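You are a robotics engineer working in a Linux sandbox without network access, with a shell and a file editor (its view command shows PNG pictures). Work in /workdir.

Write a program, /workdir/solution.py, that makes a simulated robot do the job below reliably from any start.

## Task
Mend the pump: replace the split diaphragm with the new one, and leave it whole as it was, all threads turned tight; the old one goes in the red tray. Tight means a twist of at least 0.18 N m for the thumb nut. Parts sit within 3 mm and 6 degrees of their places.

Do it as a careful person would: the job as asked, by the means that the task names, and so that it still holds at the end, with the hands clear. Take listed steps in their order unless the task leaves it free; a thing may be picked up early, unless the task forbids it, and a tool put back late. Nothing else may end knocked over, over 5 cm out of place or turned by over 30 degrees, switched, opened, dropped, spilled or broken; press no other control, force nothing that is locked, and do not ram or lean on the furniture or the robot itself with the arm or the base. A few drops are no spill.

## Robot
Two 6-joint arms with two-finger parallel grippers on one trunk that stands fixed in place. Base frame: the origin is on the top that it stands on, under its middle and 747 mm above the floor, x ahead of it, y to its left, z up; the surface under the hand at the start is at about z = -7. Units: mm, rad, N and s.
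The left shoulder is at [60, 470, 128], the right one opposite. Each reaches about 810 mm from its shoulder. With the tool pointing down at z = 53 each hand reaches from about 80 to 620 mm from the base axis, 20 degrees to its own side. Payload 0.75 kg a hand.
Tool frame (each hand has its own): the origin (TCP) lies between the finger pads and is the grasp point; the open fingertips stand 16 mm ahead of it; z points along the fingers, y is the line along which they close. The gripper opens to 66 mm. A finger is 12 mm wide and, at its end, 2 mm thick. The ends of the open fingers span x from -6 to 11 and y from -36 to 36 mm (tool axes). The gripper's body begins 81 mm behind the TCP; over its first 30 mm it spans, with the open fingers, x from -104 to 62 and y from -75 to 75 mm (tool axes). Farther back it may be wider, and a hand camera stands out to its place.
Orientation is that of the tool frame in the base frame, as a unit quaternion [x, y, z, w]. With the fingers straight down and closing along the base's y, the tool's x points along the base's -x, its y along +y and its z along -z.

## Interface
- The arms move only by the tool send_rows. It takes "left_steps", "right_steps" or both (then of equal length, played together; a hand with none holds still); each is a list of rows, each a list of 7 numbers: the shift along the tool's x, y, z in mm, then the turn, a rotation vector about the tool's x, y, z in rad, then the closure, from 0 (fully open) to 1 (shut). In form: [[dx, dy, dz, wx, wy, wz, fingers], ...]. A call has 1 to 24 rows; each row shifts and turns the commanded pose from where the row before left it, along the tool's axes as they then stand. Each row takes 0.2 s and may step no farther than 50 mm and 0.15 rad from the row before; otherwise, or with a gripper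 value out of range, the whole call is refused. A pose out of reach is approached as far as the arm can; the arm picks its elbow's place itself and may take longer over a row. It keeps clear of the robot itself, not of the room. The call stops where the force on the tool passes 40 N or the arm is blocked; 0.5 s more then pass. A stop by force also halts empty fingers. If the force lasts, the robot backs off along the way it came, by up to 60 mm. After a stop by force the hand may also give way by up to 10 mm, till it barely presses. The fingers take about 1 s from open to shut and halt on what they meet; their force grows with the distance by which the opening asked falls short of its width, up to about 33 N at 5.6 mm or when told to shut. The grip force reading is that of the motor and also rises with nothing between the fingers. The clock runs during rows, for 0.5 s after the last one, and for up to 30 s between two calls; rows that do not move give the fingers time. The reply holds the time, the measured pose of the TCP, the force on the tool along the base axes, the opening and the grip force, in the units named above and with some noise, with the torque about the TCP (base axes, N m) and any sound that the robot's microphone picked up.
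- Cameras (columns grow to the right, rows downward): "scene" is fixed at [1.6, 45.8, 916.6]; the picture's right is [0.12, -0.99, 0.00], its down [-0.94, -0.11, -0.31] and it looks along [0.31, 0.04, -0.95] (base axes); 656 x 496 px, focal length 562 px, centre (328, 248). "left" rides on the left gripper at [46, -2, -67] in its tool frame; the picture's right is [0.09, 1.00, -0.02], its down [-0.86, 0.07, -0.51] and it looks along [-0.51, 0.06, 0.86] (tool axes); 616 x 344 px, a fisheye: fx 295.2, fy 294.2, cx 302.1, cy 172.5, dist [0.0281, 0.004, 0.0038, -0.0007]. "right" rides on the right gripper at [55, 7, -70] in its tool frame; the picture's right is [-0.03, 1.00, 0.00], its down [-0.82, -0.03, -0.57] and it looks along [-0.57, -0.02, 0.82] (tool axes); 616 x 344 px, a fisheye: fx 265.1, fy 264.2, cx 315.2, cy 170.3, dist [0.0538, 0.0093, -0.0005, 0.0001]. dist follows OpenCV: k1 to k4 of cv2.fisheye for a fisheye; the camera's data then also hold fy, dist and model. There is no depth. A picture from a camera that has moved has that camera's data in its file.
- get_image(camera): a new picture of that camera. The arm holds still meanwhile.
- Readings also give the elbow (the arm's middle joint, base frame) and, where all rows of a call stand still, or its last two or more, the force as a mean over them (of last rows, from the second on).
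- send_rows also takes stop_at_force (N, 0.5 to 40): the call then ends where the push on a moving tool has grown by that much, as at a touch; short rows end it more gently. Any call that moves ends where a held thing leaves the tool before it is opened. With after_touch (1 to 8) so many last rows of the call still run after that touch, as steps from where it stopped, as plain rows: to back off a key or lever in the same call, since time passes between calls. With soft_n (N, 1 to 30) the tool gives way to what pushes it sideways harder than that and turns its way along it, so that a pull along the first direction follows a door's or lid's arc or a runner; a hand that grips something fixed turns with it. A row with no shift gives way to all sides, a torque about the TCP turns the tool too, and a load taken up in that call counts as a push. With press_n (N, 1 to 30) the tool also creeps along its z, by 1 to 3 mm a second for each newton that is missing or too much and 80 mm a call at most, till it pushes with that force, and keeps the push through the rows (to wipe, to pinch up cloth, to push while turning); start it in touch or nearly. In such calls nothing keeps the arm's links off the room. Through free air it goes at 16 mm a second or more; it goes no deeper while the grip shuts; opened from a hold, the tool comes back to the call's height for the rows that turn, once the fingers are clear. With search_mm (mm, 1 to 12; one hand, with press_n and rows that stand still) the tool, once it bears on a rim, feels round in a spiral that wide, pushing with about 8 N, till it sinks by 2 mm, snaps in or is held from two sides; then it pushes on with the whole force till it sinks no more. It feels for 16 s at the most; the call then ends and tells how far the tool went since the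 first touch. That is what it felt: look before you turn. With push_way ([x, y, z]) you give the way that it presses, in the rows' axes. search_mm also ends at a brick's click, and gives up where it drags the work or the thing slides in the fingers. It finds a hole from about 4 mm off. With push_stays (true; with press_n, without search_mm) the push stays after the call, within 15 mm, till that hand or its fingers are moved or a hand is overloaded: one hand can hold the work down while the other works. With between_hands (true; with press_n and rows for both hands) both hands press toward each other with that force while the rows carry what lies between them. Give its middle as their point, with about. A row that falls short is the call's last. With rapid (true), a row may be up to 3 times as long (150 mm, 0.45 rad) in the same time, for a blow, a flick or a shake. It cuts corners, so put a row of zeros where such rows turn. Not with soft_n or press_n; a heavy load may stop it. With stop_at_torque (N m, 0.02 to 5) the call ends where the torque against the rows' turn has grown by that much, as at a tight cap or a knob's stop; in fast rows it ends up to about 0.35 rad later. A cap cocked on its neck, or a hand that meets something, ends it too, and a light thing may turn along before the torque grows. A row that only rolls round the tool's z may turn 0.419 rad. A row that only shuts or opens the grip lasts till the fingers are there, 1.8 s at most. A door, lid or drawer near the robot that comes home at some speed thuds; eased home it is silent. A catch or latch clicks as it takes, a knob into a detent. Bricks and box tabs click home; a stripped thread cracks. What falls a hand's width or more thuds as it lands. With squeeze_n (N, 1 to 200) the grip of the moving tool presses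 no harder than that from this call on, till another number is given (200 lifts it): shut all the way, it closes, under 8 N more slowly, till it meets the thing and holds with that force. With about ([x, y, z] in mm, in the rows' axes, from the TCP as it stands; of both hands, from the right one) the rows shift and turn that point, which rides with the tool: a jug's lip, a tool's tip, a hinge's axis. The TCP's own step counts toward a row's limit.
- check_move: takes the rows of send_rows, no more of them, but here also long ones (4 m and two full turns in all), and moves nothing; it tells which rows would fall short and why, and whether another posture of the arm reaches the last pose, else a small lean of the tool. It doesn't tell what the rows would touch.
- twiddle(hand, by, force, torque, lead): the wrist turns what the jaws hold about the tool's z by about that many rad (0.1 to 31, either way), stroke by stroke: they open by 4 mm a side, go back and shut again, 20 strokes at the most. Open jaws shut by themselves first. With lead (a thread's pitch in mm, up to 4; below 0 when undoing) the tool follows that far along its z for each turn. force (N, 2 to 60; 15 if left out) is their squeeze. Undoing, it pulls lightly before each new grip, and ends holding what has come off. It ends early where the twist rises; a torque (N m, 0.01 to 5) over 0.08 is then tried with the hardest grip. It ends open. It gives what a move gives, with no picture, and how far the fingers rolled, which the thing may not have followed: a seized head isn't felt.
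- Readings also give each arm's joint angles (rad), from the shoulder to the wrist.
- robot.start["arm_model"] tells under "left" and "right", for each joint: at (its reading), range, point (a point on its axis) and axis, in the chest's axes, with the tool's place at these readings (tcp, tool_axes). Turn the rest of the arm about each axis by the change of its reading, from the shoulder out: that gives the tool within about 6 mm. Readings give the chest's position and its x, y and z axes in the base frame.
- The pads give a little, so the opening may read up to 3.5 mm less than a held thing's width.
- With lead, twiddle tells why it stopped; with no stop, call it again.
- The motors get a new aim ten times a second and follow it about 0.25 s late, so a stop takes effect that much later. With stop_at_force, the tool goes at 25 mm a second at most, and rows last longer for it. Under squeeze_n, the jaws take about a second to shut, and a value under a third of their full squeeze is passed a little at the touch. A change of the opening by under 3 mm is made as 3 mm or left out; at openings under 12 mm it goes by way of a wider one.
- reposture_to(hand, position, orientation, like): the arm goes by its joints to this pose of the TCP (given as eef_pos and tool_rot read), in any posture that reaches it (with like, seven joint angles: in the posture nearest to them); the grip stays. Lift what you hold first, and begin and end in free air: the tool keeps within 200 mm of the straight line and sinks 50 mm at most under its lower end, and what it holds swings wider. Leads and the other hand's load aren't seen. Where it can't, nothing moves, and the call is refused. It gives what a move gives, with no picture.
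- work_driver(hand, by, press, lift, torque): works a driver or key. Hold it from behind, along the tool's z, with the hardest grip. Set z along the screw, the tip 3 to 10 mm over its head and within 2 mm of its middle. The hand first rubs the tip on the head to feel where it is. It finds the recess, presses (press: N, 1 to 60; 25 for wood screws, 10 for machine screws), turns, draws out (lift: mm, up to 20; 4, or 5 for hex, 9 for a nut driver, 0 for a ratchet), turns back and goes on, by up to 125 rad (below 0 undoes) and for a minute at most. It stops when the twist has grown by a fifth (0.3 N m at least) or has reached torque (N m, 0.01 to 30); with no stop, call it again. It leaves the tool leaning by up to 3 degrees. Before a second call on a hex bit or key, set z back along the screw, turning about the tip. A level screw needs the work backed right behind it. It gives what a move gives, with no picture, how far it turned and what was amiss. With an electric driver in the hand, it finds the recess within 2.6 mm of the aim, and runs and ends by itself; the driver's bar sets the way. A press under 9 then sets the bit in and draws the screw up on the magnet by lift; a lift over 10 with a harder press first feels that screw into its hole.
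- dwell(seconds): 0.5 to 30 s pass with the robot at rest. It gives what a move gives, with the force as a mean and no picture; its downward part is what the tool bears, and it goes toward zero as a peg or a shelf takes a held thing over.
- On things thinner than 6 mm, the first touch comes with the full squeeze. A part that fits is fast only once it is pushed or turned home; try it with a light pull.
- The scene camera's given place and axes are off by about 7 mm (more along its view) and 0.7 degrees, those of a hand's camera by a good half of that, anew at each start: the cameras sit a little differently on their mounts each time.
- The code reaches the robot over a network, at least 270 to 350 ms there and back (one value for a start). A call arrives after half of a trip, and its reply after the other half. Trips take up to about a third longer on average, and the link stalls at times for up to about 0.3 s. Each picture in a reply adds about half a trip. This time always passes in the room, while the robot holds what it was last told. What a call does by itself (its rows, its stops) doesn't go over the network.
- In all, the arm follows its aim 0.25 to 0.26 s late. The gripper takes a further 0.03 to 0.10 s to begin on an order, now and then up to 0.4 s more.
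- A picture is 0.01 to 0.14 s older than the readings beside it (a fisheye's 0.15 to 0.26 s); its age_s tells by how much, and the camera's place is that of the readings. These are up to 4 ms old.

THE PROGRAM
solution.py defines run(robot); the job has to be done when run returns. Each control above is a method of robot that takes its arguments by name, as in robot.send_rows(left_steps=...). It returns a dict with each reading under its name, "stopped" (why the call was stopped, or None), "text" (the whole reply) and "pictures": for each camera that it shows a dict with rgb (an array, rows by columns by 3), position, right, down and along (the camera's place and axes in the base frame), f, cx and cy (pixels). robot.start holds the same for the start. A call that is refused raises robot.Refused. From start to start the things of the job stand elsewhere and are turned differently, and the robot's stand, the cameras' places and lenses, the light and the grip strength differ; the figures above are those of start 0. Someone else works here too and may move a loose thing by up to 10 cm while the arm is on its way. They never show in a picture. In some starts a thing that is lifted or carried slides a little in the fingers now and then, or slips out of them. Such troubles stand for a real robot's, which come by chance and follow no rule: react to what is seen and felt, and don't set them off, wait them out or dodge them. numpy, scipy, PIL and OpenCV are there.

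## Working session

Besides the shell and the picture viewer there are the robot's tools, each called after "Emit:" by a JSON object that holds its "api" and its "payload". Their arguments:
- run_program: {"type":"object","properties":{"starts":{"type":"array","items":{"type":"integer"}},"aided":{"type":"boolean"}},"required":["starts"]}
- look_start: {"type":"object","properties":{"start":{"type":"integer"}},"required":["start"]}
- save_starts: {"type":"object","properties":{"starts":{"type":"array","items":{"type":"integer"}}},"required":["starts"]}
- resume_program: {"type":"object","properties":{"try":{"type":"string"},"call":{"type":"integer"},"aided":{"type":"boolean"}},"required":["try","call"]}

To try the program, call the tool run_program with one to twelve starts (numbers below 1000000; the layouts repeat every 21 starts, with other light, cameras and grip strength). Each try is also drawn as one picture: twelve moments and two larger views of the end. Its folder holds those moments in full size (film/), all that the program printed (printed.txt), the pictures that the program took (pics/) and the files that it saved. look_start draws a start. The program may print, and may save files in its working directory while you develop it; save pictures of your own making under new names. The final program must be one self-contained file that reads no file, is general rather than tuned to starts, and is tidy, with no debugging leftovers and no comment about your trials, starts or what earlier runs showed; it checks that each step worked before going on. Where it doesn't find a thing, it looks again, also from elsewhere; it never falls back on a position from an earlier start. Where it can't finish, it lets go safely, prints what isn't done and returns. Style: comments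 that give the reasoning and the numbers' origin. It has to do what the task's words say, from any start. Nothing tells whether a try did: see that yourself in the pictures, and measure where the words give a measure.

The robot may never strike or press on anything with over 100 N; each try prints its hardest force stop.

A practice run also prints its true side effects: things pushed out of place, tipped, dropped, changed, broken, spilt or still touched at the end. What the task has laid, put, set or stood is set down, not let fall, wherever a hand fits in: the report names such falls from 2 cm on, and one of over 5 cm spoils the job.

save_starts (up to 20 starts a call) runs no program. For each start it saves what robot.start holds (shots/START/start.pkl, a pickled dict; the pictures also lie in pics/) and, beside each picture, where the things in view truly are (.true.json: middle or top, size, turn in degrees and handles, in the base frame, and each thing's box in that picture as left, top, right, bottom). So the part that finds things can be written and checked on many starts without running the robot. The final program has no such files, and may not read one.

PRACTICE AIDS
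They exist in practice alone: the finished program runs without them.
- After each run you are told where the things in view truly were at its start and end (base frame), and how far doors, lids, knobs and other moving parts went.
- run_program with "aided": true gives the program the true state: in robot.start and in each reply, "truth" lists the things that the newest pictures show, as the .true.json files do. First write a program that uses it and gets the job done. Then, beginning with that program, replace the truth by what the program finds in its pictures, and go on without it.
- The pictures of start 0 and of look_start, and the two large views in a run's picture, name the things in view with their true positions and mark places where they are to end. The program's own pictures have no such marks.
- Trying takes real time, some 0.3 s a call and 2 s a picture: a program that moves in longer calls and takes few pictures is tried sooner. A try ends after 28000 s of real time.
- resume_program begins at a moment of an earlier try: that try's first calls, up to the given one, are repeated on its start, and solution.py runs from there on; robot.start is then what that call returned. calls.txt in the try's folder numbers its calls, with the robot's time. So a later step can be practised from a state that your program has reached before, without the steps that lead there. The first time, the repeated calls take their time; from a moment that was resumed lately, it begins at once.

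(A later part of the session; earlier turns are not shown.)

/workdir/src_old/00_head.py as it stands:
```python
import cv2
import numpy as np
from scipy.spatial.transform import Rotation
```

```bash
cd /workdir && wc -l src/* && cat src/00_head.py src/10_geom.py src/20_shape.py
```

```text
     8 src/00_head.py
   106 src/10_geom.py
   230 src/20_shape.py
    77 src/30_parts.py
   287 src/40_world.py
    89 src/45_search.py
   329 src/50_arm.py
   246 src/60_hand.py
   618 src/70_job.py
  1990 total
from functools import partial
from typing import NamedTuple

import cv2
import numpy as np
from scipy.spatial.distance import cdist
from scipy.spatial.transform import Rotation

# ---------------------------------------------------------------- poses and cameras

def rot(v):
    return cv2.Rodrigues(np.asarray(v, float))[0]


def rotvec(R):
    return Rotation.from_matrix(R).as_rotvec()


def frame(R, p):
    T = np.eye(4)
    T[:3, :3], T[:3, 3] = R, p
    return T


def at(x=0.0, y=0.0, z=0.0, yaw=0.0):
    return frame(rot([0, 0, yaw]), [x, y, z])


def inv(T):
    return frame(T[:3, :3].T, -T[:3, :3].T @ T[:3, 3])


def carry(T, points):
    """Moves points by a pose; a stack of poses gives a stack of point sets."""
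    return np.asarray(points, float) @ T[..., :3, :3].swapaxes(-1, -2) + (T[:3, 3] if T.ndim == 2 else T[:, None, :3, 3])


def from_six(v):
    return frame(rot(v[3:6]), v[:3])


def to_six(T):
    return np.r_[T[:3, 3], rotvec(T[:3, :3])]


def heading(T):
    return np.arctan2(T[1, 0], T[0, 0])


def wrap(angle, period=2 * np.pi):
    return (angle + period / 2) % period - period / 2


def unit(v):
    return v / (np.linalg.norm(v, axis=-1, keepdims=True) + 1e-12)


def sample(image, uv):
    """Bilinear lookup at an (n, m, 2) array of pixel places."""
    return cv2.remap(image, np.asarray(uv, np.float32), None, cv2.INTER_LINEAR,
                     borderMode=cv2.BORDER_REPLICATE)


class Picture:
    """One picture with its lens and the camera pose that the robot reports."""

    def __init__(self, reply, name):
        data, self.name = reply["pictures"][name], name
        self.rgb = np.asarray(data["rgb"], np.float32)
        axes = np.array([data["right"], data["down"], data["along"]], float).T
        self.read = frame(Rotation.from_matrix(axes).as_matrix(), data["position"])
        self.focal = np.array([data["f"], data.get("fy", data["f"])])
        self.centre = np.array([data["cx"], data["cy"]]) - 0.5   # pixel middles are at .5
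        self.dist = np.array(data["dist"]) if data.get("model") == "fisheye" else None
        self.size = np.array(self.rgb.shape[1::-1])
        self.joints, self._slopes = {}, {}

    def _stretch(self, angle):
        a, k = angle * angle, self.dist
        return 1 + a * (k[0] + a * (k[1] + a * (k[2] + a * k[3])))

    def project(self, X):
        if self.dist is None:
            return X[..., :2] / np.maximum(X[..., 2:], 1.0) * self.focal + self.centre
        r = np.hypot(X[..., 0], X[..., 1]) + 1e-9
        angle = np.minimum(np.arctan2(r, X[..., 2]), 1.6)
        return X[..., :2] * (angle * self._stretch(angle) / r)[..., None] * self.focal + self.centre

    def rays(self, uv):
        m = (np.asarray(uv, float) - self.centre) / self.focal
        r = np.linalg.norm(m, axis=-1, keepdims=True) + 1e-9
        angle = np.arctan(r)
        if self.dist is not None:
            for _ in range(10):
                angle = r / self._stretch(angle)
        return np.concatenate([m / r * np.sin(angle), np.cos(angle)], -1)

    def inside(self, uv, margin=4):
        ok = np.all((uv > margin) & (uv < self.size - 1 - margin), axis=-1)
        if self.dist is not None:                                # a fisheye's corners are black
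            ok &= np.linalg.norm(uv - self.centre, axis=-1) < 300
        return ok

    def slopes(self, blur):
        """Colour gradients along the columns and rows, and the local mean colour."""
        if blur not in self._slopes:
            soft = cv2.GaussianBlur(self.rgb, (0, 0), blur)
            gain = 2.5 * np.hypot(blur, 1.0) / 8    # makes a step's peak slope equal its height
            self._slopes[blur] = (cv2.Sobel(soft, -1, 1, 0, scale=gain),
                                  cv2.Sobel(soft, -1, 0, 1, scale=gain),
                                  cv2.GaussianBlur(soft, (0, 0), blur + 1.0) + DARK)
        return self._slopes[blur]


# ---------------------------------------------------------------- shapes and their edges

DARK = 18.0       # added to grey levels before ratios are taken, so that grain in black stays small
# Rough colours as the cameras show them; only the direction of a contrast is used.
PAINT = {"table": (165, 160, 148), "cover": (62, 60, 58), "vent": (105, 103, 100),
         "wood": (150, 105, 62), "brass": (170, 128, 42), "hole": (35, 32, 28),
         "cream": (150, 143, 125), "white": (195, 192, 178), "worn": (108, 104, 98), "blue": (48, 85, 125), "red": (150, 45, 42),
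         "rubber": (32, 31, 31), "steel": (135, 135, 135), "copper": (150, 80, 42),
         "iron": (72, 70, 70), "black": (12, 12, 12)}
COLOURS = np.array(list(PAINT.values()), float)
# Brightness and two colour differences; the latter count more as shadows leave them alone.
OPPONENT = np.array([[1 / 3, 1 / 3, 1 / 3], [1.2, -1.2, 0], [0.6, 0.6, -1.2]], np.float32)


def box(x0, x1, y0, y1, z0, z1, paint, edges=True):
    return [0, (x0 + x1) / 2, (y0 + y1) / 2, (x1 - x0) / 2, (y1 - y0) / 2, z0, z1,
            list(PAINT).index(paint), edges]


def disc(x, y, radius, z0, z1, paint, edges=True):
    return [1, x, y, radius, radius, z0, z1, list(PAINT).index(paint), edges]


class Shape:
    """A rigid part made of upright boxes and cylinders."""

    def __init__(self, solids, step=2.0):
        self.solids, self.step = np.array(solids, float), step

    def outline(self, eye):
        """Points on all edges and contours as seen from eye: places, tangents, edge numbers."""
        runs = []

        def line(a, b):
            a, b = np.array(a), np.array(b)
            length = np.linalg.norm(b - a)
            if length > 2:
                n = int(np.clip(length / self.step, 2, 24))
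                t = (np.arange(n)[:, None] + 0.7) / (n + 0.4)
                runs.append((a + t * (b - a), np.tile((b - a) / length, (n, 1))))

        for is_round, x, y, hx, hy, z0, z1, _, edges in self.solids:
            if not edges:
                continue
            levels = (z1, z0) if z1 - z0 > 0.5 else (z1,)
            if is_round:
                a = np.linspace(0, 2 * np.pi, 4 * int(np.clip(2 * hx / self.step, 3, 12)), False)
                ring = np.c_[np.cos(a), np.sin(a), 0 * a]
                for z in levels:
                    for arc in np.split(ring, 4):
                        runs.append(([x, y, z] + hx * arc, arc[:, [1, 0, 2]] * [-1, 1, 0]))
                way = np.arctan2(eye[1] - y, eye[0] - x)
                half = np.arccos(min(1.0, hx / np.hypot(eye[0] - x, eye[1] - y)))
                corners = [(x + hx * np.cos(b), y + hx * np.sin(b))
                           for b in (way - half, way + half) if half > 0.3]
            else:
                corners = [(x - hx, y - hy), (x + hx, y - hy), (x + hx, y + hy), (x - hx, y + hy)]
                for z in levels:
                    for i in range(4):
                        line((*corners[i - 1], z), (*corners[i], z))
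            for corner in corners:
                line((*corner, z0), (*corner, z1))
        number = np.concatenate([np.full(len(p), i) for i, (p, _) in enumerate(runs)])
        return np.vstack([p for p, _ in runs]), np.vstack([t for _, t in runs]), number

    def distance(self, points):
        """How far each point is from the shape; below zero inside it."""
        is_round, x, y, hx, hy, z0, z1, _, _ = self.solids.T
        dx, dy = abs(points[:, :1] - x), abs(points[:, 1:2] - y)
        out = np.stack([np.where(is_round, np.hypot(dx, dy), dx) - hx, np.where(is_round, -np.inf, dy - hy),
                        np.maximum(z0 - points[:, 2:], points[:, 2:] - z1)])
        return (np.linalg.norm(np.maximum(out, 0), axis=0) + np.minimum(out.max(0), 0)).min(1)

    def cast(self, eye, rays, shrink=0.0):
        """First hit of each ray: how far (in ray lengths), its paint, and the face (0 is level)."""
        is_round, x, y, hx, hy, z0, z1, paint, _ = self.solids.T
        hx, hy = hx - shrink, hy - shrink
        dx, dy, dz = (np.where(abs(rays) < 1e-9, 1e-9, rays).T)[:, :, None]
        ox, oy = eye[0] - x, eye[1] - y

        def slab(low, high, d):
            return np.minimum(low / d, high / d), np.maximum(low / d, high / d)

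        x_in, x_out = slab(-hx - ox, hx - ox, dx)
        y_in, y_out = slab(-hy - oy, hy - oy, dy)
        z_in, z_out = slab(z0 + shrink - eye[2], z1 - shrink - eye[2], dz)
        a, b = dx * dx + dy * dy, dx * ox + dy * oy
        square = b * b - a * (ox * ox + oy * oy - hx * hx)
        root = np.sqrt(np.maximum(square, 0))
        side_in = np.where(is_round, np.where(square > 0, (-b - root) / a, np.inf),
                           np.maximum(x_in, y_in))
        side_out = np.where(is_round, (-b + root) / a, np.minimum(x_out, y_out))
        t = np.maximum(side_in, z_in)
        t[(t > np.minimum(side_out, z_out)) | (t < 0)] = np.inf
        face = np.where(z_in >= side_in, 0, np.where(is_round, 3 + np.arange(len(x)), 1 + (x_in > y_in)))
        first = (np.arange(len(rays)), t.argmin(1))
        return t[first], paint[first[1]].astype(int), face[first]


def trace(scene, rays, shrink=0.0):
    """Casts camera rays at (shape, pose in the camera's frame, size) triples."""
    far, paint, face = np.full(len(rays), np.inf), np.zeros(len(rays), int), np.zeros(len(rays), int)
    for shape, T, size in scene:
        t, p, f = shape.cast(inv(T)[:3, 3] / size, rays @ T[:3, :3] / size, shrink)
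        nearer = t < far
        far[nearer], paint[nearer], face[nearer] = t[nearer], p[nearer], f[nearer]
    return far, paint, face


def visible_edges(picture, scene, index, hidden):
    """The edge points of one thing of the scene that should show, with their expected contrast."""
    shape, T, size = scene[index]
    points, tangents, number = shape.outline(inv(T)[:3, 3] / size)
    X = carry(T, points * size)
    uv = picture.project(X)
    keep = picture.inside(uv) & ~hidden(uv, X)
    keep[keep] = trace(scene, X[keep], 0.02)[0] > 0.9995
    points, number, X, uv = points[keep], number[keep], X[keep], uv[keep]
    along = picture.project(X + 0.1 * tangents[keep] @ T[:3, :3].T) - uv
    normal = unit(along[:, ::-1] * [1, -1])
    (far_a, paint_a, face_a), (far_b, paint_b, face_b) = (
        trace(scene, picture.rays(uv + side * normal)) for side in (-1.3, 1.3))

    def shade(paint, face):                       # the light comes from above
        return np.log(COLOURS[paint] * np.where(face, 0.75, 1.0)[:, None] + DARK) @ OPPONENT.T

    contrast = shade(paint_b, face_b) - shade(paint_a, face_a)
    known = np.linalg.norm(contrast, axis=1) > 0.36
    # An edge that runs toward the camera is too short to measure.
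    keep = (((paint_a != paint_b) | (face_a != face_b))
            & (np.linalg.norm(along, axis=1) * np.linalg.norm(X, axis=1) > 0.025 * picture.focal[0]))
    edges = {"point": points, "uv": uv, "normal": normal, "contrast": unit(contrast), "known": known,
             "number": number + 1000 * index, "thing": np.full(len(uv), index)}
    return {key: value[keep] for key, value in edges.items()}


def edge_strength(picture, edges, uv, blur):
    """How much the places uv (edge points by tries) look like their edges, and the raw slope."""
    du, dv, mean = picture.slopes(blur)
    normal = edges["normal"].astype(np.float32)
    slope = sample(du, uv) * normal[:, None, :1] + sample(dv, uv) * normal[:, None, 1:]
    step = (slope / sample(mean, uv)) @ OPPONENT.T
    whole = np.sqrt(np.einsum("ijk,ijk->ij", step, step)) + 1e-6
    agree = np.maximum(np.einsum("ijk,ik->ij", step, edges["contrast"].astype(np.float32)), 0)
    return np.where(edges["known"][:, None], agree * agree / whole, 0.6 * whole), slope


def find_edges(picture, edges, uv, reach, blur):
    """The likeliest edge within reach pixels across each point: offset, weight, and way to bright."""
    offsets = np.arange(-reach - 1, reach + 2, dtype=np.float32)
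    strength, slope = edge_strength(
        picture, edges, uv[:, None] + offsets[None, :, None] * edges["normal"][:, None], blur)
    steep = np.linalg.norm(slope, axis=2)
    peak = (steep[:, 1:-1] >= steep[:, :-2]) & (steep[:, 1:-1] > steep[:, 2:])
    sure = peak * strength[:, 1:-1] ** 2 / (strength[:, 1:-1] ** 2 + 0.13 ** 2)
    rows = np.arange(len(uv))
    best = (sure * np.exp(-(offsets[1:-1] / reach) ** 2)).argmax(1)
    before, top, after = steep[rows, best], steep[rows, best + 1], steep[rows, best + 2]
    fraction = np.clip(0.5 * (after - before) / np.maximum(2 * top - before - after, 1e-6), -0.5, 0.5)
    weight = sure[rows, best] * (sure[rows, best] > 0.15) * picture.inside(uv)
    return offsets[best + 1] + fraction, weight, np.tanh(slope[rows, best + 1].mean(1) / 60)


def share_found(picture, edges, uv):
    """How many of the edges that should be plain lie at uv. Glare can turn a contrast round, so any counts."""
    found = np.zeros(len(uv), bool)
    for known in (edges["known"], found.copy()):
        offset, weight, _ = find_edges(picture, dict(edges, known=known), uv, 2, 0.8)
        found |= (weight > 0) & (abs(offset) < 1.1)
    return found[edges["known"]].mean()


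def align(picture, edges, flow, start=None):
    """Fits edge points to a picture.

    flow (points by 2 by unknowns) tells how the points move in the picture per standard deviation
    of each unknown. Returns the unknowns, their information matrix, and each point's misfit and
    support (0 to 1).
    """
    count, unknowns = len(flow), flow.shape[2]
    across = np.einsum("ij,ijk->ik", edges["normal"], flow)
    spread = np.sqrt((flow ** 2).sum((1, 2)).mean() / 2)          # pixels of doubt
    # Errors along one edge go together, so a long edge counts like a few points only.
    _, which, members = np.unique(edges["number"], return_inverse=True, return_counts=True)
    trust = np.where(edges["known"], 1.0, 0.4) / (0.5 ** 2 + members[which] * 0.3 ** 2)

    def refine(u, reaches):
        for reach in reaches:
            offset, weight, bright = find_edges(picture, edges, edges["uv"] + flow @ u, reach,
                                                0.8 if reach < 6 else 1.6)
            # One more unknown: bright areas bleed over dark ones by a fraction of a pixel.
            A, target = np.c_[across, 0.3 * bright], across @ u + offset
            misfit = offset
            for _ in range(3):
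                support = weight / (1 + (misfit / (0.45 * reach)) ** 2) ** 2
                w = support * trust * min(1.0, (3 / reach) ** 2)
                information = A.T @ (A * w[:, None]) + np.eye(unknowns + 1)
                solution = np.linalg.solve(information, A.T @ (w * target))
                misfit = target - A @ solution
            u = solution[:-1]
        merit = 2 * (support * trust).sum() - 0.5 * u @ u
        return merit, u, np.linalg.inv(information)[:-1, :-1], misfit, support

    if start is not None:
        return refine(start, (3, 2, 2))[1:]
    guesses = [np.zeros(unknowns)]
    if spread > 1.5:
        # Too unsure to go to the nearest edge: try poses drawn from the doubt, coarse to fine.
        rng = np.random.default_rng(0)
        some = rng.choice(count, min(count, 220), False, trust / trust.sum())
        few = {key: value[some] for key, value in edges.items()}
        tries, width = 1.2 * rng.standard_normal((2500, unknowns)), 0.4
        for blur in (3.2, 1.6, 1.6) if spread > 7 else (1.6, 1.6):
            uv = few["uv"][:, None] + (flow[some] @ tries.T).transpose(0, 2, 1)
            strength = edge_strength(picture, few, uv, blur)[0]
            score = (strength / (strength + 0.3)).mean(0) - 0.0005 * (tries ** 2).sum(1)
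            kept = []
            for i in np.argsort(-score)[:200]:
                if all(np.abs(uv[:, i] - uv[:, k]).mean() > 0.7 * blur for k in kept):
                    kept.append(i)
                if len(kept) == 12:
                    break
            best = tries[kept]
            jitter = width * rng.standard_normal((len(best), 90, unknowns)) * rng.random((1, 90, 1))
            tries, width = np.vstack([best, (best[:, None] + jitter).reshape(-1, unknowns)]), width * 0.6
        guesses += list(best[:5])
    fits = [refine(u, (5, 3, 2) if spread > 1.0 else (3, 2)) for u in guesses]
    return refine(max(fits, key=lambda fit: fit[0])[1], (3, 2, 2))[1:]
```

```bash
cd /workdir && cat src/30_parts.py src/40_world.py
```

```text
# ---------------------------------------------------------------- the things, in mm at size 1
# Measured from hand-camera pictures. The pump's x runs from its nozzle to its coil.

STUD_X, STUD_TOP, DECK, ROOF = 68.0, 72.0, 12.0, 61.0
PITCH, THREAD = 1.0, 6.2           # of the studs: rise per turn, and the length that a nut engages
STUDS = {"near nut": -STUD_X, "far nut": STUD_X}

COVER = Shape([box(-80, 80, -28.6, 28.6, 0, 49, "cover"), box(-75.5, 75.5, -29, 29, 5.5, 42.5, "wood")]
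              + [disc(x, 0, 3.7, 48.9, 49.05, "black") for x in STUDS.values()]
              + [box(x - 1.25, x + 1.25, -18, 18, 49, 49.4, "vent") for x in range(-36, 37, 8)], 3.0)
NUT = Shape([disc(0, 0, 12.55, 3, 13, "brass"), disc(0, 0, 7.5, 0, 3, "brass"), disc(0, 0, 3.3, 12.9, 13.05, "hole")])
CHASSIS = Shape([box(37.7, 60.1, -9.3, 9.3, DECK, 48.9, "copper"), box(40, 57.7, -19.85, 19.85, DECK, 46, "iron"),
                 box(-24.9, 6.6, -15.75, 15.75, DECK, 22, "blue"), disc(-9, 0, 11, 22, 27.8, "blue"),
                 disc(-13.5, 0, 3, 27.7, 28, "white"), disc(-4.5, 0, 3, 27.7, 28, "white"),
                 box(-79, 79, -29, 29, 4, DECK, "cream"), box(-92, -79, -3, 3, 5, 11, "blue", False),
                 disc(-45, 0, 6.4, DECK, 34, "cream"), disc(-45, 0, 3.0, 34, 52.4, "steel")]
                + [disc(x, 0, 4.5, DECK, 56.1, "cream") for x in STUDS.values()]
                + [disc(x, 0, 2.7, 56.1, 71, "steel") for x in STUDS.values()], 2.5)
KEEPER = Shape([disc(0, 0, 8, 0, 13.5, "red")])
LEVER = Shape([box(29, 41.9, -7.9, 7.9, 0, 13.7, "cover"), box(-44.5, 29, -7.9, 7.9, 0, 8, "white"),
               disc(0, 0, 3.9, 7.9, 8.05, "hole"), disc(-36, 0, 3.9, 7.9, 8.05, "hole")])
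OLD, NEW = (Shape([disc(0, 0, 14.4, 0, 10.4, paint), disc(0, 0, 2.9, 10.4, 22, paint)])
            for paint in ("worn", "rubber"))
TRAY = Shape([box(-55, 55, -45, 45, 0, 4, "red", False)]
             + [box(x - 3, x + 3, -47, 47, 0, 21, "red") for x in (-54, 54)]
             + [box(-57, 57, y - 3, y + 3, 0, 21, "red") for y in (-44, 44)], 4.0)
# The leaflet is an A3 sheet that leans back at 62 degrees from its foot; here a flight of steps.
LEAFLET = Shape([box(-215, 215, 0.53 * z, 195, 0, z + 30, "cream") for z in range(0, 270, 30)])
# The robot's pole, which leans back, and each arm's base plate and shoulder, in the base frame.
STAND = Shape([disc(0, 0, 52, 0, 60, "iron"), disc(0, 0, 38, 0, 115, "iron")]
              + [disc(15 - 0.3 * z, 0, 32, z, z + 100, "iron") for z in range(100, 600, 100)]
              + [solid for y in (-470, 470) for solid in (box(-150, 165, y - 105, y + 105, 0, 15, "iron"),
                                                          disc(60, y, 80, 0, 170, "iron"))])


class Part(NamedTuple):
    shape: Shape
    seat: tuple                    # where its foot sits in the pump
    entry: float                   # the height of its foot when it meets what it goes over
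    across: float                  # its width where it is gripped
    tips: float                    # how far above its foot the fingertips are then
    holes: tuple = (0,)            # where along its x it goes over pins; round parts have one

    @property
    def is_round(self):
        return len(self.holes) == 1


PARTS = {"old diaphragm": Part(OLD, (-9, 0, 22), 28.0, 5.8, 13.0),
         "new diaphragm": Part(NEW, (-9, 0, 22), 28.0, 5.8, 13.0),      # by the stem: its body squashes
         "lever": Part(LEVER, (-9, 0, 34), 52.4, 15.8, 2.0, (-36, 0)),
         "keeper": Part(KEEPER, (-45, 0, 42), 52.4, 16.0, 3.0),
         "cover": Part(COVER, (0, 0, DECK), STUD_TOP - 46.2, 58.0, 33.0, (-STUD_X, STUD_X)),
         "pump": Part(CHASSIS, (0, 0, 0), 0.0, 58.0, 4.0, (-STUD_X, STUD_X)),
         **{name: Part(NUT, (x, 0, ROOF), STUD_TOP, 25.0, 3.0) for name, x in STUDS.items()}}

# Patches of colour by which each thing is first found.
MARKS = {name: part.shape.solids[[0, 2, 3] if name == "lever" else [0]] for name, part in PARTS.items()}
MARKS.update({"pump": CHASSIS.solids[:3], "tray": [box(-55, 55, -45, 45, 0, 14, "red")],
              "leaflet": [box(x - 40, x + 40, 23, 41, 20, 61, "cover") for x in (-152, 48, 150)]})

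# One finger's outline in the tool frame, y counted outward from the gripping face.
FINGER = np.array([(-19.1, 4.83, -31.8), (-1.6, 0, 16.1), (8.3, 0, 16.1), (8.3, 1.8, 16.1),
                   (15.85, 18.4, -21.8)])
FINGER_ROOT = np.array([(23, 23, -30), (23, 90, -30), (-24, 90, -66), (-26, 6, -60)])
TIP = 16.0
# The hand as balls (x, y, z, radius) in the tool frame, for keeping clear of things.
FINGER_BALLS = np.array([(0.5, 2, 12.5, 3.5), (6, 2, 12.5, 3.5), (-1.5, 4, 4, 4.5), (6.5, 4, 4, 4.5),
                         (-4, 7, -7, 6), (7.5, 7, -7, 6), (-8, 11, -21, 9), (8, 11, -21, 9),
                         (-15, 15, -43, 14), (15, 15, -43, 14)])
BODY_BALLS = np.array([(x, y, -77, 19) for x in (-6, 14) for y in (-62, -38, -13, 13, 38, 62)]
                      + [(-6, 0, -110, 36), (-52, 0, -122, 22), (-73, 0, -115, 30), (-96, 0, -108, 28),
                         (0, 0, -155, 32), (0, 0, -200, 36)])
FOREARM = np.array([(back, 34) for back in range(45, 300, 45)])     # from the wrist back; radius
WRIST = -1 - len(FOREARM)                                           # its place among an arm's balls


# ---------------------------------------------------------------- what the robot knows

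MOVED = 130.0                      # someone may move a thing by 100 mm; the rest is for doubt


class Failed(Exception):
    """A step can't be done."""


class Thing(NamedTuple):
    shape: Shape
    scaled: bool                   # whether it shares the pump's size
    parent: str
    anchor: np.ndarray


class World:
    """A Kalman filter over the arms' calibration, the parts' size and every thing's pose.

    A thing's pose is parent * anchor * small unknown step; the parent is the table, the pump or
    a hand. Pictures update it through the edges of the shapes.
    """

    def __init__(self):
        self.x, self.doubt, self.where = np.zeros(0), np.zeros((0, 0)), {}
        self.things, self.arms, self.lost = {}, {}, set()
        self.reset("table", [6.0], -5.0)                 # the top's height, known to about 1 cm
        self.reset("size", [0.05], 1.0)                  # all pump parts share one size
        self.scene_error = np.zeros(2)                   # the shift that sets that camera right

    def remember(self):
        return self.x.copy(), self.doubt.copy(), dict(self.things)

    def recall(self, memory):
        self.x, self.doubt, self.things = (item.copy() for item in memory)

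    def reset(self, name, sigma, value=0.0):
        if name not in self.where:
            n = len(sigma)
            self.where[name] = slice(len(self.x), len(self.x) + n)
            self.x, self.doubt = np.pad(self.x, (0, n)), np.pad(self.doubt, (0, n))
        s = self.where[name]
        self.doubt[s], self.doubt[:, s] = 0, 0
        self.x[s], self.doubt[s, s] = value, np.diag(np.square(sigma))

    def __getitem__(self, name):
        return self.x[self.where[name]]

    @property
    def size(self):
        return self["size"][0]

    @property
    def table(self):
        return self["table"][0]

    def loosen(self, name, shift=0.0, lift=0.0, tilt=0.0, turn=0.0):
        """Admits that a thing may have moved, along and about its own axes."""
        s = self.where[name]
        sigma = np.r_[np.broadcast_to(shift, 2), lift, np.broadcast_to(tilt, 2), turn]
        self.doubt[s, s] += np.diag(sigma ** 2)

    def add(self, name, shape, parent, anchor, scaled=True, **doubt):
        self.things[name] = Thing(shape, scaled, parent, anchor)
        self.put(name, parent, anchor, **doubt)

    def put(self, name, parent, anchor, **doubt):
        self.things[name] = self.things[name]._replace(parent=parent, anchor=anchor)
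        self.reset(name, np.zeros(6))
        self.loosen(name, **doubt)

    def hand_to(self, name, parent, **doubt):
        """Leaves a thing where it is, but lets it ride with another parent from now on."""
        anchor = inv(self.pose(parent)) @ self.pose(name)
        if parent == "pump":
            anchor[:3, 3] /= self.size
        self.put(name, parent, anchor, **doubt)

    def on(self, parent):
        """All that rides with a parent, directly or not."""
        names = [name for name, thing in self.things.items() if thing.parent == parent]
        return names + [rider for name in names for rider in self.on(name)]

    def scale(self, name):
        return self.size if self.things[name].scaled else 1.0

    def pose(self, name):
        if name == "table":
            return frame(np.eye(3), [0, 0, self.table])
        if name in self.arms:
            return self.arms[name].pose
        thing = self.things[name]
        anchor = thing.anchor
        if thing.parent == "pump":
            anchor = frame(anchor[:3, :3], anchor[:3, 3] * self.size)
        return self.pose(thing.parent) @ anchor @ from_six(self[name])

    def photograph(self, robot, camera):
        picture = Picture(robot.get_image(camera=camera), camera)
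        picture.joints = {side: arm.q for side, arm in self.arms.items()}
        log("picture", picture)  #DEV
        return picture

    def camera(self, picture):
        if picture.name == "scene":
            return at(*self.scene_error) @ picture.read
        arm = self.arms[picture.name]
        return arm.corrected(picture.joints[arm.side], picture.read @ inv(arm.stated_mount)) @ arm.mount

    def in_view(self, picture, name):
        return self.things[name].shape, inv(self.camera(picture)) @ self.pose(name), self.scale(name)

    def _fit(self, picture, get_edges, get_transform, need, rounds):
        """One filter update from edges; kept only if the share `need` of them was found."""
        prior, active = self.x, np.flatnonzero(self.doubt.diagonal() > 0)
        root = np.zeros((len(prior), len(active)))
        root[active] = np.linalg.cholesky(self.doubt[np.ix_(active, active)] + 1e-14 * np.eye(len(active)))
        white, share = None, 0.0
        for _ in range(rounds):
            edges, around, T = get_edges(), self.x, get_transform()
            if edges["known"].sum() < 10:
                share = np.nan
                break
            X, points = carry(T, edges["point"]), np.c_[edges["point"], np.ones(len(edges["uv"]))]
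            lens = np.stack([picture.project(X + step) - edges["uv"] for step in 0.01 * np.eye(3)], -1) * 100
            change = np.zeros((3, 4, len(prior)))
            for i in active:
                self.x = around + 1e-5 * (np.arange(len(prior)) == i)
                change[..., i] = (get_transform() - T)[:3] * 1e5
            flow = lens @ np.einsum("ijk,nj->nik", change @ root, points)
            _, strength, modes = np.linalg.svd(flow.reshape(-1, len(active)), full_matrices=False)
            modes = modes[:7][strength[:7] > 1e-3].T     # a pose and a size: seven ways to move
            flow = flow @ modes
            start = None if white is None else modes.T @ white
            if start is not None:
                edges["uv"] = edges["uv"] - flow @ start
            u, left, _, support = align(picture, edges, flow, start)
            white = modes @ u
            self.x = prior + root @ white
            share = share_found(picture, edges, edges["uv"] + flow @ u)
            picture.fits.pop() if start is not None else 0  #DEV
            picture.fits.append(dict(edges, uv=edges["uv"] + flow @ u, sup=support, u=u))  #DEV
            if np.abs(flow @ (u if start is None else u - start)).max() < 2.5:
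                break
        if not share >= need:
            self.x = prior
        else:
            gain = root @ modes
            self.doubt = self.doubt - gain @ (np.eye(len(u)) - left) @ gain.T
        return share

    def see(self, picture, name, need=0.5):
        """Updates what is known from one thing's edges; returns the share of them found."""
        names = list(self.things)

        def edges():
            scene = [self.in_view(picture, other) for other in names]
            return visible_edges(picture, scene, names.index(name), self.hidden_by_arms(picture))

        def transform():
            _, T, size = self.in_view(picture, name)
            return T * [size, size, size, 1]

        share = self._fit(picture, edges, transform, need, 3)
        log("see", picture, name, share)  #DEV
        return share

    def see_whole(self, picture, name):
        """As see, but a closed pump is seen by its nuts and then its cover, whose vents look all alike."""
        outside = [part for part in (*STUDS, "cover") if part in self.on(name)]
        shares = np.array([self.see(picture, part, 0.6 if part in STUDS else 0.5) for part in outside or [name]])
        return 0.0 if np.isnan(shares).all() else np.nanmean(shares)

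    def see_fingers(self, picture):
        """Finds the camera's true place on the hand from the outline of the fingers."""
        arm = self.arms[picture.name]
        ends = np.array([(FINGER[k:k + 2] + [0, arm.width / 2, 0]) * [1, side, 1]
                         for side in (-1, 1) for k in (0, 1, 3)])
        ends[:3] = ends[:3, ::-1].copy()                 # so that all normals point outward
        t = np.linspace(0.1, 0.9, 16)[None, :, None]
        points = (ends[:, :1] + t * (ends[:, 1:] - ends[:, :1])).reshape(-1, 3)
        tangents = np.repeat(unit(ends[:, 1] - ends[:, 0]), 16, 0)

        def edges():
            uv, ahead = (picture.project(carry(inv(arm.mount), p)) for p in (points, points + tangents))
            return {"point": points, "uv": uv, "normal": unit((ahead - uv)[:, ::-1] * [1, -1]),
                    "contrast": np.tile([1.0, 0, 0], (len(uv), 1)), "known": np.ones(len(uv), bool),
                    "number": np.arange(len(uv)) // 16}

        share = self._fit(picture, edges, lambda: inv(arm.mount), 0.85, 3)
        log("see", picture, "fingers", share)  #DEV
        return share >= 0.85

    def hidden_by_arms(self, picture):
        mask = np.zeros(picture.size[::-1], np.uint8)
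        if picture.name in self.arms:
            arm = self.arms[picture.name]
            corners = np.vstack([FINGER, FINGER_ROOT]) + [0, arm.width / 2, 0]
            rim = np.vstack([np.linspace(corners[i - 1], c, 8) for i, c in enumerate(corners)])
            for side in (-1, 1):
                uv = picture.project(carry(inv(arm.mount), rim * [1, side, 1]))
                cv2.fillPoly(mask, [np.round(uv).astype(np.int32)], 1)
            mask = cv2.dilate(mask, np.ones((7, 7), np.uint8))
        picture.mask = mask  #DEV
        balls = np.vstack([self.arms[side].balls(q)[0] for side, q in picture.joints.items() if side != picture.name])
        centres = carry(inv(self.camera(picture)), balls[:, :3])

        def hidden(uv, X):
            part = np.clip(X @ centres.T / (X * X).sum(1)[:, None], 0, 1)
            behind_arm = np.linalg.norm(part[..., None] * X[:, None] - centres, axis=2) < balls[:, 3]
            return (sample(mask, uv[None])[0] > 0) | behind_arm.any(1)

        return hidden

    def distance(self, points, names):
        """How far each point is from the nearest of some things."""
        gaps = np.full(len(points), np.inf)
        for name in names:
            local = carry(inv(self.pose(name)), points) / self.scale(name)
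            gaps = np.minimum(gaps, self.things[name].shape.distance(local) * self.scale(name))
        return gaps

    def room(self, balls, ignore=()):
        """The least gap between each set of balls and the table with all that stands on it."""
        flat = balls.reshape(-1, 4)
        gaps = np.minimum(flat[:, 2] - self.table, self.distance(flat[:, :3], set(self.on("table")) - set(ignore)))
        return (gaps - flat[:, 3]).reshape(balls.shape[:2]).min(1)

    def seat(self, name):
        return self.pose("pump") @ at(*np.multiply(PARTS[name].seat, self.size))

    def in_pump(self, name):
        """Where a part's foot is in the pump, at size 1."""
        return (inv(self.pose("pump")) @ self.pose(name))[:3, 3] / self.size

    def candidates(self, picture, name, centre, radius):
        """Where its colours suggest that a thing lies on the table."""
        riders, turns = self.on(name), np.radians(np.arange(-180, 180, 4))
        marks = [] if "cover" in riders else list(MARKS[name])
        for rider in riders:
            if "cover" not in riders or rider in ("cover", *STUDS):
                x, _, z = PARTS[rider].seat
                marks.append(MARKS[rider][0] + [0, x, 0, 0, 0, z, z, 0, 0])
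        if name == "leaflet":                            # it faces the robot
            turns = turns[abs(turns) < 0.7]
        elif name == "tray" or "cover" in [name] + riders:   # these look the same either way round
            turns = turns[abs(turns) < np.pi / 2]
        elif PARTS[name].is_round:
            turns = np.zeros(1)
        # The tray is all one colour and scores 0.7 or more, where an orange cloth stays under 0.4.
        return Plan(self, picture, [name] + riders).search(
            marks, heading(self.pose(name)) + turns, centre, radius, 0.5 if name == "tray" else 0.2)

    def lay(self, name, T, shift):
        """Takes a thing to lie on the table at T, give or take shift."""
        spare = name == "new diaphragm"                  # it may lie on its board, which is 8 mm thick
        turn = 0 if name in PARTS and PARTS[name].is_round else min(0.07, 0.02 * shift)
        self.put(name, "table", at(*T[:2, 3], 3 * spare, heading(T)), shift=shift, turn=turn,
                 lift=5 if spare else 0.5 * (name != "pump"))

    def recognise(self, picture, name, near=None, shift=4.0, enough=0.7):
        """Finds a thing that lies on the table: where it was, close by, or where it has been put."""
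        before, was = self.remember(), self.pose(name)
        centre = (was if near is None else near)[:2, 3]
        if name == "tray":                               # its colour places it well enough
            T = next(self.candidates(picture, name, centre, MOVED), None)
            if T is not None:
                self.lay(name, T, shift)
            return T is not None or Plan(self, picture, [name]).filled(MARKS[name][0], was) > 0.8

        def guesses():
            yield from (None, was)
            yield from self.candidates(picture, name, centre, MOVED)

        best, kept = 0.5, before
        for rank, guess in enumerate(guesses()):
            if guess is not None:
                self.lay(name, guess, shift)
            share = self.see_whole(picture, name) - 0.04 * min(rank, 2)
            if share > best:
                best, kept = share, self.remember()
            self.recall(before)
            if best > enough:
                break
        self.recall(kept)
        return kept is not before
```

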